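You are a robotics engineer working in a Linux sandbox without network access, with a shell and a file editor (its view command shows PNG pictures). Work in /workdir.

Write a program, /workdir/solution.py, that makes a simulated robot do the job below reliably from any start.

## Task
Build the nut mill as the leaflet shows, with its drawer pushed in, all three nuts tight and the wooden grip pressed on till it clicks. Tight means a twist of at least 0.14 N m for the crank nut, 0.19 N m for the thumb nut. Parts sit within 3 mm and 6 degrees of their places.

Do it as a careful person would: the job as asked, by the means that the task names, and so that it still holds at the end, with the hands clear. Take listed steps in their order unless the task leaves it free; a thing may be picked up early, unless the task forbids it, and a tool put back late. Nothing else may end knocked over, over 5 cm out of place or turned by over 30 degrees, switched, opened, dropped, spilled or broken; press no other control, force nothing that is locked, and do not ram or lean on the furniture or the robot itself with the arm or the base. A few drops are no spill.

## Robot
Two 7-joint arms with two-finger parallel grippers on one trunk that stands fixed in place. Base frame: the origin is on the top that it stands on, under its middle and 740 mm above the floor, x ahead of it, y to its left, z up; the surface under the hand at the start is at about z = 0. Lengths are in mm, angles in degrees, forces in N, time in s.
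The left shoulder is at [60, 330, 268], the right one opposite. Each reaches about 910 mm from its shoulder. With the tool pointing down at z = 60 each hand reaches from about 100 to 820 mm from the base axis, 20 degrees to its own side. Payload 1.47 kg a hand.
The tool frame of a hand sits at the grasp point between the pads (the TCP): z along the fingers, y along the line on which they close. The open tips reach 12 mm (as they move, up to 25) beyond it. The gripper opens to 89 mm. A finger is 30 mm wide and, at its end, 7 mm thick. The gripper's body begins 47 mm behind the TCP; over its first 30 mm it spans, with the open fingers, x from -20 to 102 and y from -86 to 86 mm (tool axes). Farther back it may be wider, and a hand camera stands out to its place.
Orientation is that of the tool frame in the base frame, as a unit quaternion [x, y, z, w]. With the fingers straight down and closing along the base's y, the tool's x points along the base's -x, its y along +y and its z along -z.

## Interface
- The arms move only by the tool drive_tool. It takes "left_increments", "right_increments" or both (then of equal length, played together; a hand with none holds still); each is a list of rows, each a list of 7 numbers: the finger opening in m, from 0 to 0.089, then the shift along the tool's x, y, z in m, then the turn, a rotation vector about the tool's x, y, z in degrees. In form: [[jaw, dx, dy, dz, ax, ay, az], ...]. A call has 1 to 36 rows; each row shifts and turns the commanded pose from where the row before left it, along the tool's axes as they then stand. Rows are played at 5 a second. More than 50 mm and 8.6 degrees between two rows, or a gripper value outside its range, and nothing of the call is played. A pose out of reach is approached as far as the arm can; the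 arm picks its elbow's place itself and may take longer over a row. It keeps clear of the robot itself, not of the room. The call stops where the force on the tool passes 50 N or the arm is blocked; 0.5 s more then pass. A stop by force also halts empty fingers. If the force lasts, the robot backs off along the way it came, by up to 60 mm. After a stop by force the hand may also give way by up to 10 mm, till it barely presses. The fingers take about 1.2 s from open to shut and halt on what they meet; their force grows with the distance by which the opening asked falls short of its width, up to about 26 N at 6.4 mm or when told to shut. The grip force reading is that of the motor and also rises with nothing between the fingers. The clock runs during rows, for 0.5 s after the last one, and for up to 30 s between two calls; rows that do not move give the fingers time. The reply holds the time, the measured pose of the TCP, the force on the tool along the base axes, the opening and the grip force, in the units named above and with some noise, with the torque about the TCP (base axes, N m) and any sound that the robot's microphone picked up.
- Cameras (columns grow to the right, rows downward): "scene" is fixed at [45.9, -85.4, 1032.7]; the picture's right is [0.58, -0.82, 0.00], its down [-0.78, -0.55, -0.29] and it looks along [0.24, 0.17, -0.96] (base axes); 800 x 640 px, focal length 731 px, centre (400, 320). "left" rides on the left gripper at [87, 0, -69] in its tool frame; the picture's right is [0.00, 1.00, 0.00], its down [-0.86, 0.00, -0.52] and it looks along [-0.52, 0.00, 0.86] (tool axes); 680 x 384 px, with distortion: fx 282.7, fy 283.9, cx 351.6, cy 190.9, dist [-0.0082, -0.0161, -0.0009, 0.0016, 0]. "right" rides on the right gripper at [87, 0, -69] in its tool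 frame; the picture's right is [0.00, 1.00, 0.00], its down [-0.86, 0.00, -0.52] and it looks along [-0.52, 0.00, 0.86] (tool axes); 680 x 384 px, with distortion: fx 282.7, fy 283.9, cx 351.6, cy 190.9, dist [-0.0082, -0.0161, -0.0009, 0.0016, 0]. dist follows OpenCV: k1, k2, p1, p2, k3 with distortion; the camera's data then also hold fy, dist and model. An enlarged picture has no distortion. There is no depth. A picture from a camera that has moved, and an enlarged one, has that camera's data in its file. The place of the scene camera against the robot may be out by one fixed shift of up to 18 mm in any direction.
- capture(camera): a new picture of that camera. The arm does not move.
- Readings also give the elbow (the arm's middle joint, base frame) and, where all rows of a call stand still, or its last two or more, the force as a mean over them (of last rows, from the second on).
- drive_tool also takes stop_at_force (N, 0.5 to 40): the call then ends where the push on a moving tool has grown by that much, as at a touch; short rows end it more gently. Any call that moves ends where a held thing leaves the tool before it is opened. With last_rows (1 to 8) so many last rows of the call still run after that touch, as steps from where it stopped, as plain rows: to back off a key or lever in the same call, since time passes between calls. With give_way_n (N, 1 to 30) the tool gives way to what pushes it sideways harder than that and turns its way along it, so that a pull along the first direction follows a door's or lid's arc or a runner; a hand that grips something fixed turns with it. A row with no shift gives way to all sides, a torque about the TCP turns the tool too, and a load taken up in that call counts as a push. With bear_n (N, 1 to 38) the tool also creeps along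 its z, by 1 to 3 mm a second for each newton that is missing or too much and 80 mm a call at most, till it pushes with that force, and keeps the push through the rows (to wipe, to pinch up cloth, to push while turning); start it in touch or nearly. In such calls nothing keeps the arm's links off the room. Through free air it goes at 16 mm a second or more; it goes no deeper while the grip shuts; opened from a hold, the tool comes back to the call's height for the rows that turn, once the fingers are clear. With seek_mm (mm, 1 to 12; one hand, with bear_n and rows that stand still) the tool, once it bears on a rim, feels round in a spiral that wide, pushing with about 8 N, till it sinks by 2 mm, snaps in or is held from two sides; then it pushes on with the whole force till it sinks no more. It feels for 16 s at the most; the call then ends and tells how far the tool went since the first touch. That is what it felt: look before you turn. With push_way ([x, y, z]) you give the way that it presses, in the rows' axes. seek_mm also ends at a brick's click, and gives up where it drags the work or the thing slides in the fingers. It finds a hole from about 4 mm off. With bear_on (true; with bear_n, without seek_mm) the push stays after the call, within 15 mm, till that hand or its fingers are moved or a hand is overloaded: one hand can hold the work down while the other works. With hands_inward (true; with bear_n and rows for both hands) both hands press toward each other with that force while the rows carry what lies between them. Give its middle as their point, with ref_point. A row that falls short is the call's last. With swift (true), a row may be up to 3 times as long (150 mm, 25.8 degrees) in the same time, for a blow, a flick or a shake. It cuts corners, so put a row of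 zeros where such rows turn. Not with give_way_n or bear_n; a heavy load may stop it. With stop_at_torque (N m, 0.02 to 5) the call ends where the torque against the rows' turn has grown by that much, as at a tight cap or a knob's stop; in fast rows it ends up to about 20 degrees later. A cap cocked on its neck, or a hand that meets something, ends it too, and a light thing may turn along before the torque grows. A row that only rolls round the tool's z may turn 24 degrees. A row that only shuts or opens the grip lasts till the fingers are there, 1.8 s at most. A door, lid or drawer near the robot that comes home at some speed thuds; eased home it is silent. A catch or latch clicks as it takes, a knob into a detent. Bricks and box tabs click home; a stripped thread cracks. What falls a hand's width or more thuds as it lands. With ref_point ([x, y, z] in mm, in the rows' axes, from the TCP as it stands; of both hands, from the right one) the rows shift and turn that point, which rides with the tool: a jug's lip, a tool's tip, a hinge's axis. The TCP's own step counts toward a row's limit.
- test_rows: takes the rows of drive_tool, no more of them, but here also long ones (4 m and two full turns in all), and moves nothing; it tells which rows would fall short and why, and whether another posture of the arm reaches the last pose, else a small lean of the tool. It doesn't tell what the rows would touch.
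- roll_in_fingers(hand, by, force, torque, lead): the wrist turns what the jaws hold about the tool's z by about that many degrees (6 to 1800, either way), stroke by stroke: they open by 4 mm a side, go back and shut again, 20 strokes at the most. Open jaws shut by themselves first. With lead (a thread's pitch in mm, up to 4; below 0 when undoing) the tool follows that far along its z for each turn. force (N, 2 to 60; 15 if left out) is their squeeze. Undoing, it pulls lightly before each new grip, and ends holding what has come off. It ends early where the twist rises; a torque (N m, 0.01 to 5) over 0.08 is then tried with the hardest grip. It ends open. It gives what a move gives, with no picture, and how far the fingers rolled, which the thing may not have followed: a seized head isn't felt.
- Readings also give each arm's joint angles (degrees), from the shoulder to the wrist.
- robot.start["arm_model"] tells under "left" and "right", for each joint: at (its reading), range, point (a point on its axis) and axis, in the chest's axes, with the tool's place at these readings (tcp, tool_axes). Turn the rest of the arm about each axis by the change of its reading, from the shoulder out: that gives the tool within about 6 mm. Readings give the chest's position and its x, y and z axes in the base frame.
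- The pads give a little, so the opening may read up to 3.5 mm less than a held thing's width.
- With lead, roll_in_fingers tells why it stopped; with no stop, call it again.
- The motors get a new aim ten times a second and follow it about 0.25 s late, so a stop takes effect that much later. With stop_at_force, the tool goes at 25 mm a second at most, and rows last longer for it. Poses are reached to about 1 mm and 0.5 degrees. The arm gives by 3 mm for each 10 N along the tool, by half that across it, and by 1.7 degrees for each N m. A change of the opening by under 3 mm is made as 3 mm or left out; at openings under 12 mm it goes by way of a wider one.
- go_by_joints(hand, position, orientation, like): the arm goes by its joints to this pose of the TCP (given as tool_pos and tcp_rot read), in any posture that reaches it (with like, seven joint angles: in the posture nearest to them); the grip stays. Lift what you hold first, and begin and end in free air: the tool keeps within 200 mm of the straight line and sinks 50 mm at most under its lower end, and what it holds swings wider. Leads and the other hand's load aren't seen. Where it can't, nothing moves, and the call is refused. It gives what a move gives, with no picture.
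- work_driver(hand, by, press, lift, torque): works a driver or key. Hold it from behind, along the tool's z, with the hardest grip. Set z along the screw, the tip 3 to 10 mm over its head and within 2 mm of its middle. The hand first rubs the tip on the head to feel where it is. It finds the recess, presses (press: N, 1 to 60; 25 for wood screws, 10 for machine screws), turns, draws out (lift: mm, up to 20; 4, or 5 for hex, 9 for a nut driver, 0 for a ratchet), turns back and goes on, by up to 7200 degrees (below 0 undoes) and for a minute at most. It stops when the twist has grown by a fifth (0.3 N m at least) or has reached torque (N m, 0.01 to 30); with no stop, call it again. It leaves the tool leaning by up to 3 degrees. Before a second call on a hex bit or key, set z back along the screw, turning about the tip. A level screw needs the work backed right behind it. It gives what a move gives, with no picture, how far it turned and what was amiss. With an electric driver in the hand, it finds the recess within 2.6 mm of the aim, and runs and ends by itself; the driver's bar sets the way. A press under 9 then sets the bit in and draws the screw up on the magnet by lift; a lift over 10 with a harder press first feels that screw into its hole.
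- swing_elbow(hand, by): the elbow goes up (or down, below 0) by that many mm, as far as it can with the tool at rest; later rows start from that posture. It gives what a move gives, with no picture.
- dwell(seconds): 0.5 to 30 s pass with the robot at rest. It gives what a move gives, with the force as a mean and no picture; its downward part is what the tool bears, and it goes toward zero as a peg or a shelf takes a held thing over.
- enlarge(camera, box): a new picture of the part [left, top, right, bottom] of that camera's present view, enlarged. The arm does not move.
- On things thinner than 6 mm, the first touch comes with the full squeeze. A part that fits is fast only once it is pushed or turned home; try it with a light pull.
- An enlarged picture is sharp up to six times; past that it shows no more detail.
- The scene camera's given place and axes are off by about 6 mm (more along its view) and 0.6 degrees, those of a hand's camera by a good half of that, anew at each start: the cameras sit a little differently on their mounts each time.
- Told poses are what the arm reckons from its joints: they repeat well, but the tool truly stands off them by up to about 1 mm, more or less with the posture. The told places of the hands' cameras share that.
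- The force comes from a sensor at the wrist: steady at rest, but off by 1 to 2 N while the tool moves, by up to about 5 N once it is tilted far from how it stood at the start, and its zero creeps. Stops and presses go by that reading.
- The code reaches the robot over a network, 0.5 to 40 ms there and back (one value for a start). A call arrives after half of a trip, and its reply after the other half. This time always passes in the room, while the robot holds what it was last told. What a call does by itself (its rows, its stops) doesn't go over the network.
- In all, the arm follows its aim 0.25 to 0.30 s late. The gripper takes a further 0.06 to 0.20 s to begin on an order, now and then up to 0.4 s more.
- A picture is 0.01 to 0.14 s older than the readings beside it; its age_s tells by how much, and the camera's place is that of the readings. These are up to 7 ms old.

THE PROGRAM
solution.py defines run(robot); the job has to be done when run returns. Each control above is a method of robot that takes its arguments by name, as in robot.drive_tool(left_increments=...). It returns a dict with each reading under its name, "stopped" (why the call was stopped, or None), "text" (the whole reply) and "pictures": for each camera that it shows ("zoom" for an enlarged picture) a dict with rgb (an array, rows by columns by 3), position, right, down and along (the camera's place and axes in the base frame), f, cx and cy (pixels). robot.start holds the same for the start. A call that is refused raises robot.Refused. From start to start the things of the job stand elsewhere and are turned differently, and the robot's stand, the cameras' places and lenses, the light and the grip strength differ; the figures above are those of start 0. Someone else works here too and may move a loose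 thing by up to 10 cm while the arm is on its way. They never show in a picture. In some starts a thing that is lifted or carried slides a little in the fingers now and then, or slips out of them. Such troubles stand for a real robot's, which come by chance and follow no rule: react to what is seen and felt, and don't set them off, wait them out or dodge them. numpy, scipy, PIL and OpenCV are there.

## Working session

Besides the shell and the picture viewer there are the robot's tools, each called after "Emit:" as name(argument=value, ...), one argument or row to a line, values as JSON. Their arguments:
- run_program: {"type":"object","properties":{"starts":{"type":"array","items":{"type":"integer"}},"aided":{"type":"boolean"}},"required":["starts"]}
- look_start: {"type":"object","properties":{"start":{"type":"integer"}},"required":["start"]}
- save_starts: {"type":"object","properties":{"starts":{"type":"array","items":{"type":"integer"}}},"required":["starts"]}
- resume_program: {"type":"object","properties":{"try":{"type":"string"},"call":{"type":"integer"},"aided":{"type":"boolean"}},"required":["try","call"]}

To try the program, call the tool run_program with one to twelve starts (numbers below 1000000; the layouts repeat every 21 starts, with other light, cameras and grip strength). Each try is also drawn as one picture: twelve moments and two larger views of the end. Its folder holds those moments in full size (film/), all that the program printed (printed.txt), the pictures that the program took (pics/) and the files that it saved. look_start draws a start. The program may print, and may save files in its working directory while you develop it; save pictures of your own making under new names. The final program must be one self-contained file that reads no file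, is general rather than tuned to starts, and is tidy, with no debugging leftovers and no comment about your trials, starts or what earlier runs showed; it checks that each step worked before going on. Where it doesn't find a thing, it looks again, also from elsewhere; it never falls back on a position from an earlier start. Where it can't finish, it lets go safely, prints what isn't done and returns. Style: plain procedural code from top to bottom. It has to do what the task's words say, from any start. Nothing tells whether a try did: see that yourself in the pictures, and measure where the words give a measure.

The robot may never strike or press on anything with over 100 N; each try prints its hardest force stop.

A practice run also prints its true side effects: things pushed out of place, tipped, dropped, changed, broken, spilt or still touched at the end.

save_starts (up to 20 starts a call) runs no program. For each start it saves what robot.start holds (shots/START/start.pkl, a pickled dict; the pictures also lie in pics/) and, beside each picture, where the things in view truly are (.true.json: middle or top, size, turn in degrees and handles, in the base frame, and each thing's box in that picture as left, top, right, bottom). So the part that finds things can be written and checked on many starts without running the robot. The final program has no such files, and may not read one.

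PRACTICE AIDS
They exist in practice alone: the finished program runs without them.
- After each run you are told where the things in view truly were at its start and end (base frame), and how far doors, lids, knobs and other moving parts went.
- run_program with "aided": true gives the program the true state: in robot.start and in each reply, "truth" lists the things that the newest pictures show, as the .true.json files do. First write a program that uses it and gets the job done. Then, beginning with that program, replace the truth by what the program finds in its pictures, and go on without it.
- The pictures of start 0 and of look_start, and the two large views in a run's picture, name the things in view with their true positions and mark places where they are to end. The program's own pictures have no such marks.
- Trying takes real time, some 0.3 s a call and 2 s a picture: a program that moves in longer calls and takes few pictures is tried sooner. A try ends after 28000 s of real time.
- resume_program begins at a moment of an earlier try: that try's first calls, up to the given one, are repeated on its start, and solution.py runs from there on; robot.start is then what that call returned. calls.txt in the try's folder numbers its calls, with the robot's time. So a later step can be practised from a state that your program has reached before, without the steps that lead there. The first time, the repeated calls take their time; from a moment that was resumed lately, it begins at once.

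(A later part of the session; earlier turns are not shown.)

```bash
cd /workdir; cmp solution.py runs/060_start244/solution.py && echo same; python - <<'E'
import numpy as np
D={231:((351,53,-10),(347,33),-54,(397,-11,187),(352,52)),
232:((399,69,-90),(379,68),-134,(345,14,189),(399,68)),
234:((488,363,-5),(486,344),-51,(536,303,188),(488,363)),
235:((398,431,150),(407,449),106,(378,507,186),(398,432)),
236:((414,491,165),(420,509),121,(374,559,186),(413,492)),
237:((402,348,-92),(382,350),-136,(346,294,188),(401,347)),
238:((255,536,166),(260,554),122,(215,602,186),(255,536)),
239:((346,58,-20),(339,39),-63,(381,-13,186),(346,56)),
242:((400,72,-109),(380,79),-154,(331,38,189),(399,72)),
244:((485,299,-140),(472,314),176,(407,305,187),(483,299))}
for k,(b,d,c,g,n) in D.items():
    f=lambda p:np.hypot(p[0]-b[0],p[1]-b[1]); a=np.radians(b[2]-45)
    e=np.array(g)-(b[0]+76*np.cos(a),b[1]+76*np.sin(a),189)
    print(k,'drawer %.1f crank yaw %d nut off %.1f grip off %.1f (dz %d) moved'%(f(d),(c-b[2]+180)%360-180,f(n),np.linalg.norm(e),e[2]))
E
grep -nE "open\(|truth|pickle|import " solution.py; sed -n 1,18p solution.py; grep -c "slipped" runs/060_*/printed.txt
```

```text
same
231 drawer 20.4 crank yaw -44 nut off 1.4 grip off 3.6 (dz -2) moved
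232 drawer 20.0 crank yaw -44 nut off 1.0 grip off 1.3 (dz 0) moved
234 drawer 19.1 crank yaw -46 nut off 0.0 grip off 2.2 (dz -1) moved
235 drawer 20.1 crank yaw -44 nut off 1.0 grip off 4.0 (dz -3) moved
236 drawer 19.0 crank yaw -44 nut off 1.4 grip off 4.2 (dz -3) moved
237 drawer 20.1 crank yaw -44 nut off 1.4 grip off 2.4 (dz -1) moved
238 drawer 18.7 crank yaw -44 nut off 0.0 grip off 3.2 (dz -3) moved
239 drawer 20.2 crank yaw -43 nut off 2.0 grip off 4.7 (dz -3) moved
242 drawer 21.2 crank yaw -45 nut off 1.0 grip off 1.0 (dz 0) moved
244 drawer 19.8 crank yaw -44 nut off 2.0 grip off 3.1 (dz -2) moved
12:from functools import partial
13:from itertools import islice, product
15:import cv2
16:import numpy as np
17:from scipy.spatial.distance import cdist
18:from scipy.spatial.transform import Rotation
1022:        if joints is not None and is_open([branch[-1], joints]):
1025:            if is_open([joints, other[-1]]):
1056:    def is_open(route):
"""Builds the nut mill as its leaflet shows.

The hands' cameras survey the table, and models of the parts are fitted to the pictures. The hand
nearer to the mill builds; the other one fetches far parts and holds the crank against its nut.
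Each step is checked by sight or feel. After a mishap the table is surveyed anew and the step is
done again.

Lengths are in mm, angles in degrees and forces in N; poses are 4 x 4 matrices in the base frame.
All that the program knows is kept in the dict `work`.
"""

from functools import partial
from itertools import islice, product

import cv2
import numpy as np
from scipy.spatial.distance import cdist
from scipy.spatial.transform import Rotation
runs/060_start231/printed.txt:0
runs/060_start232/printed.txt:1
runs/060_start234/printed.txt:0
runs/060_start235/printed.txt:0
runs/060_start236/printed.txt:0
runs/060_start237/printed.txt:2
runs/060_start238/printed.txt:1
runs/060_start239/printed.txt:5
runs/060_start242/printed.txt:1
runs/060_start244/printed.txt:0
```

View /workdir/runs/060_start237/film.png

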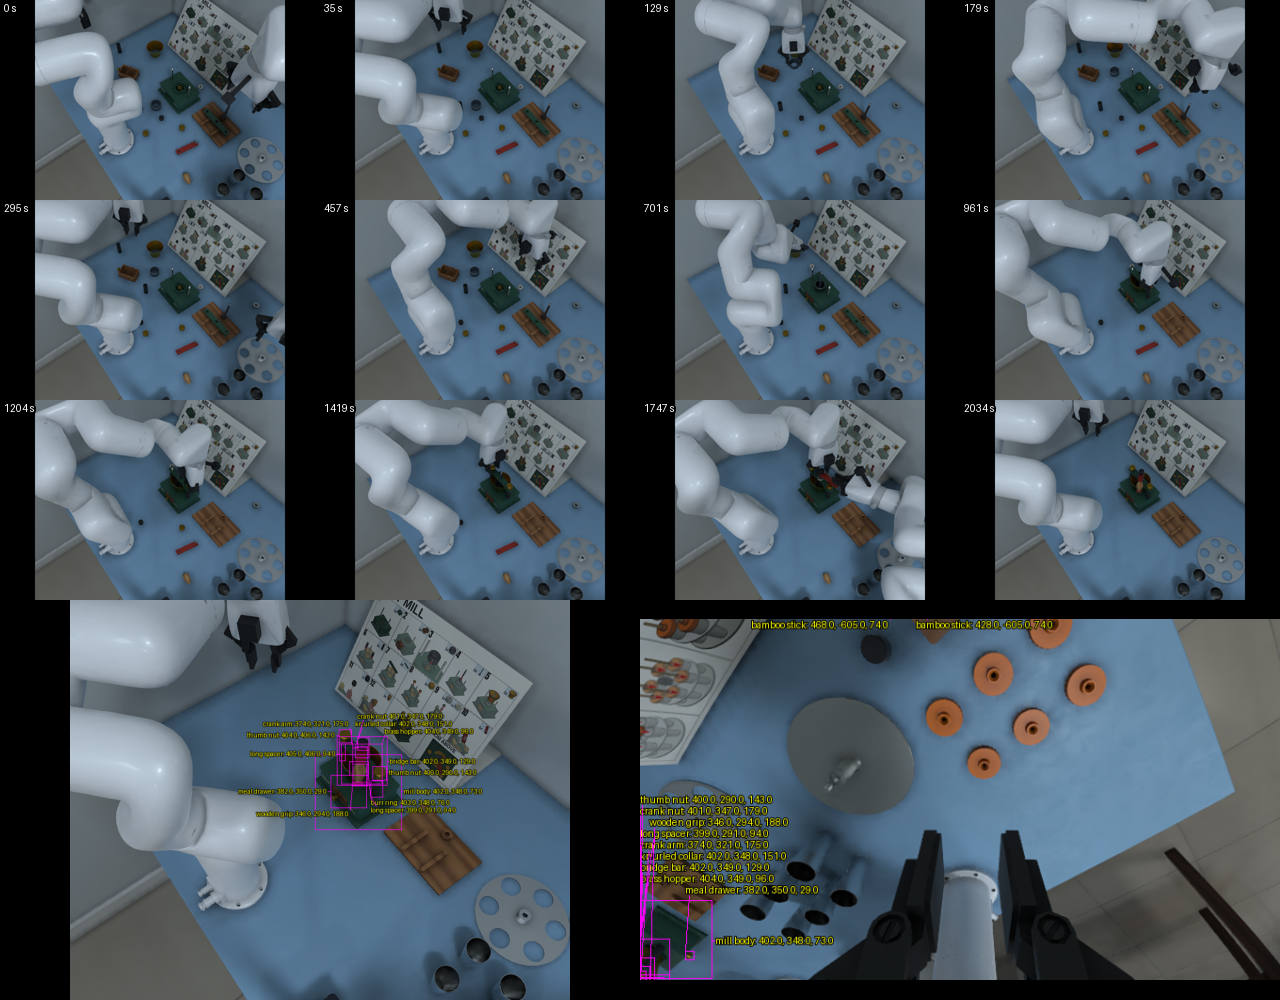

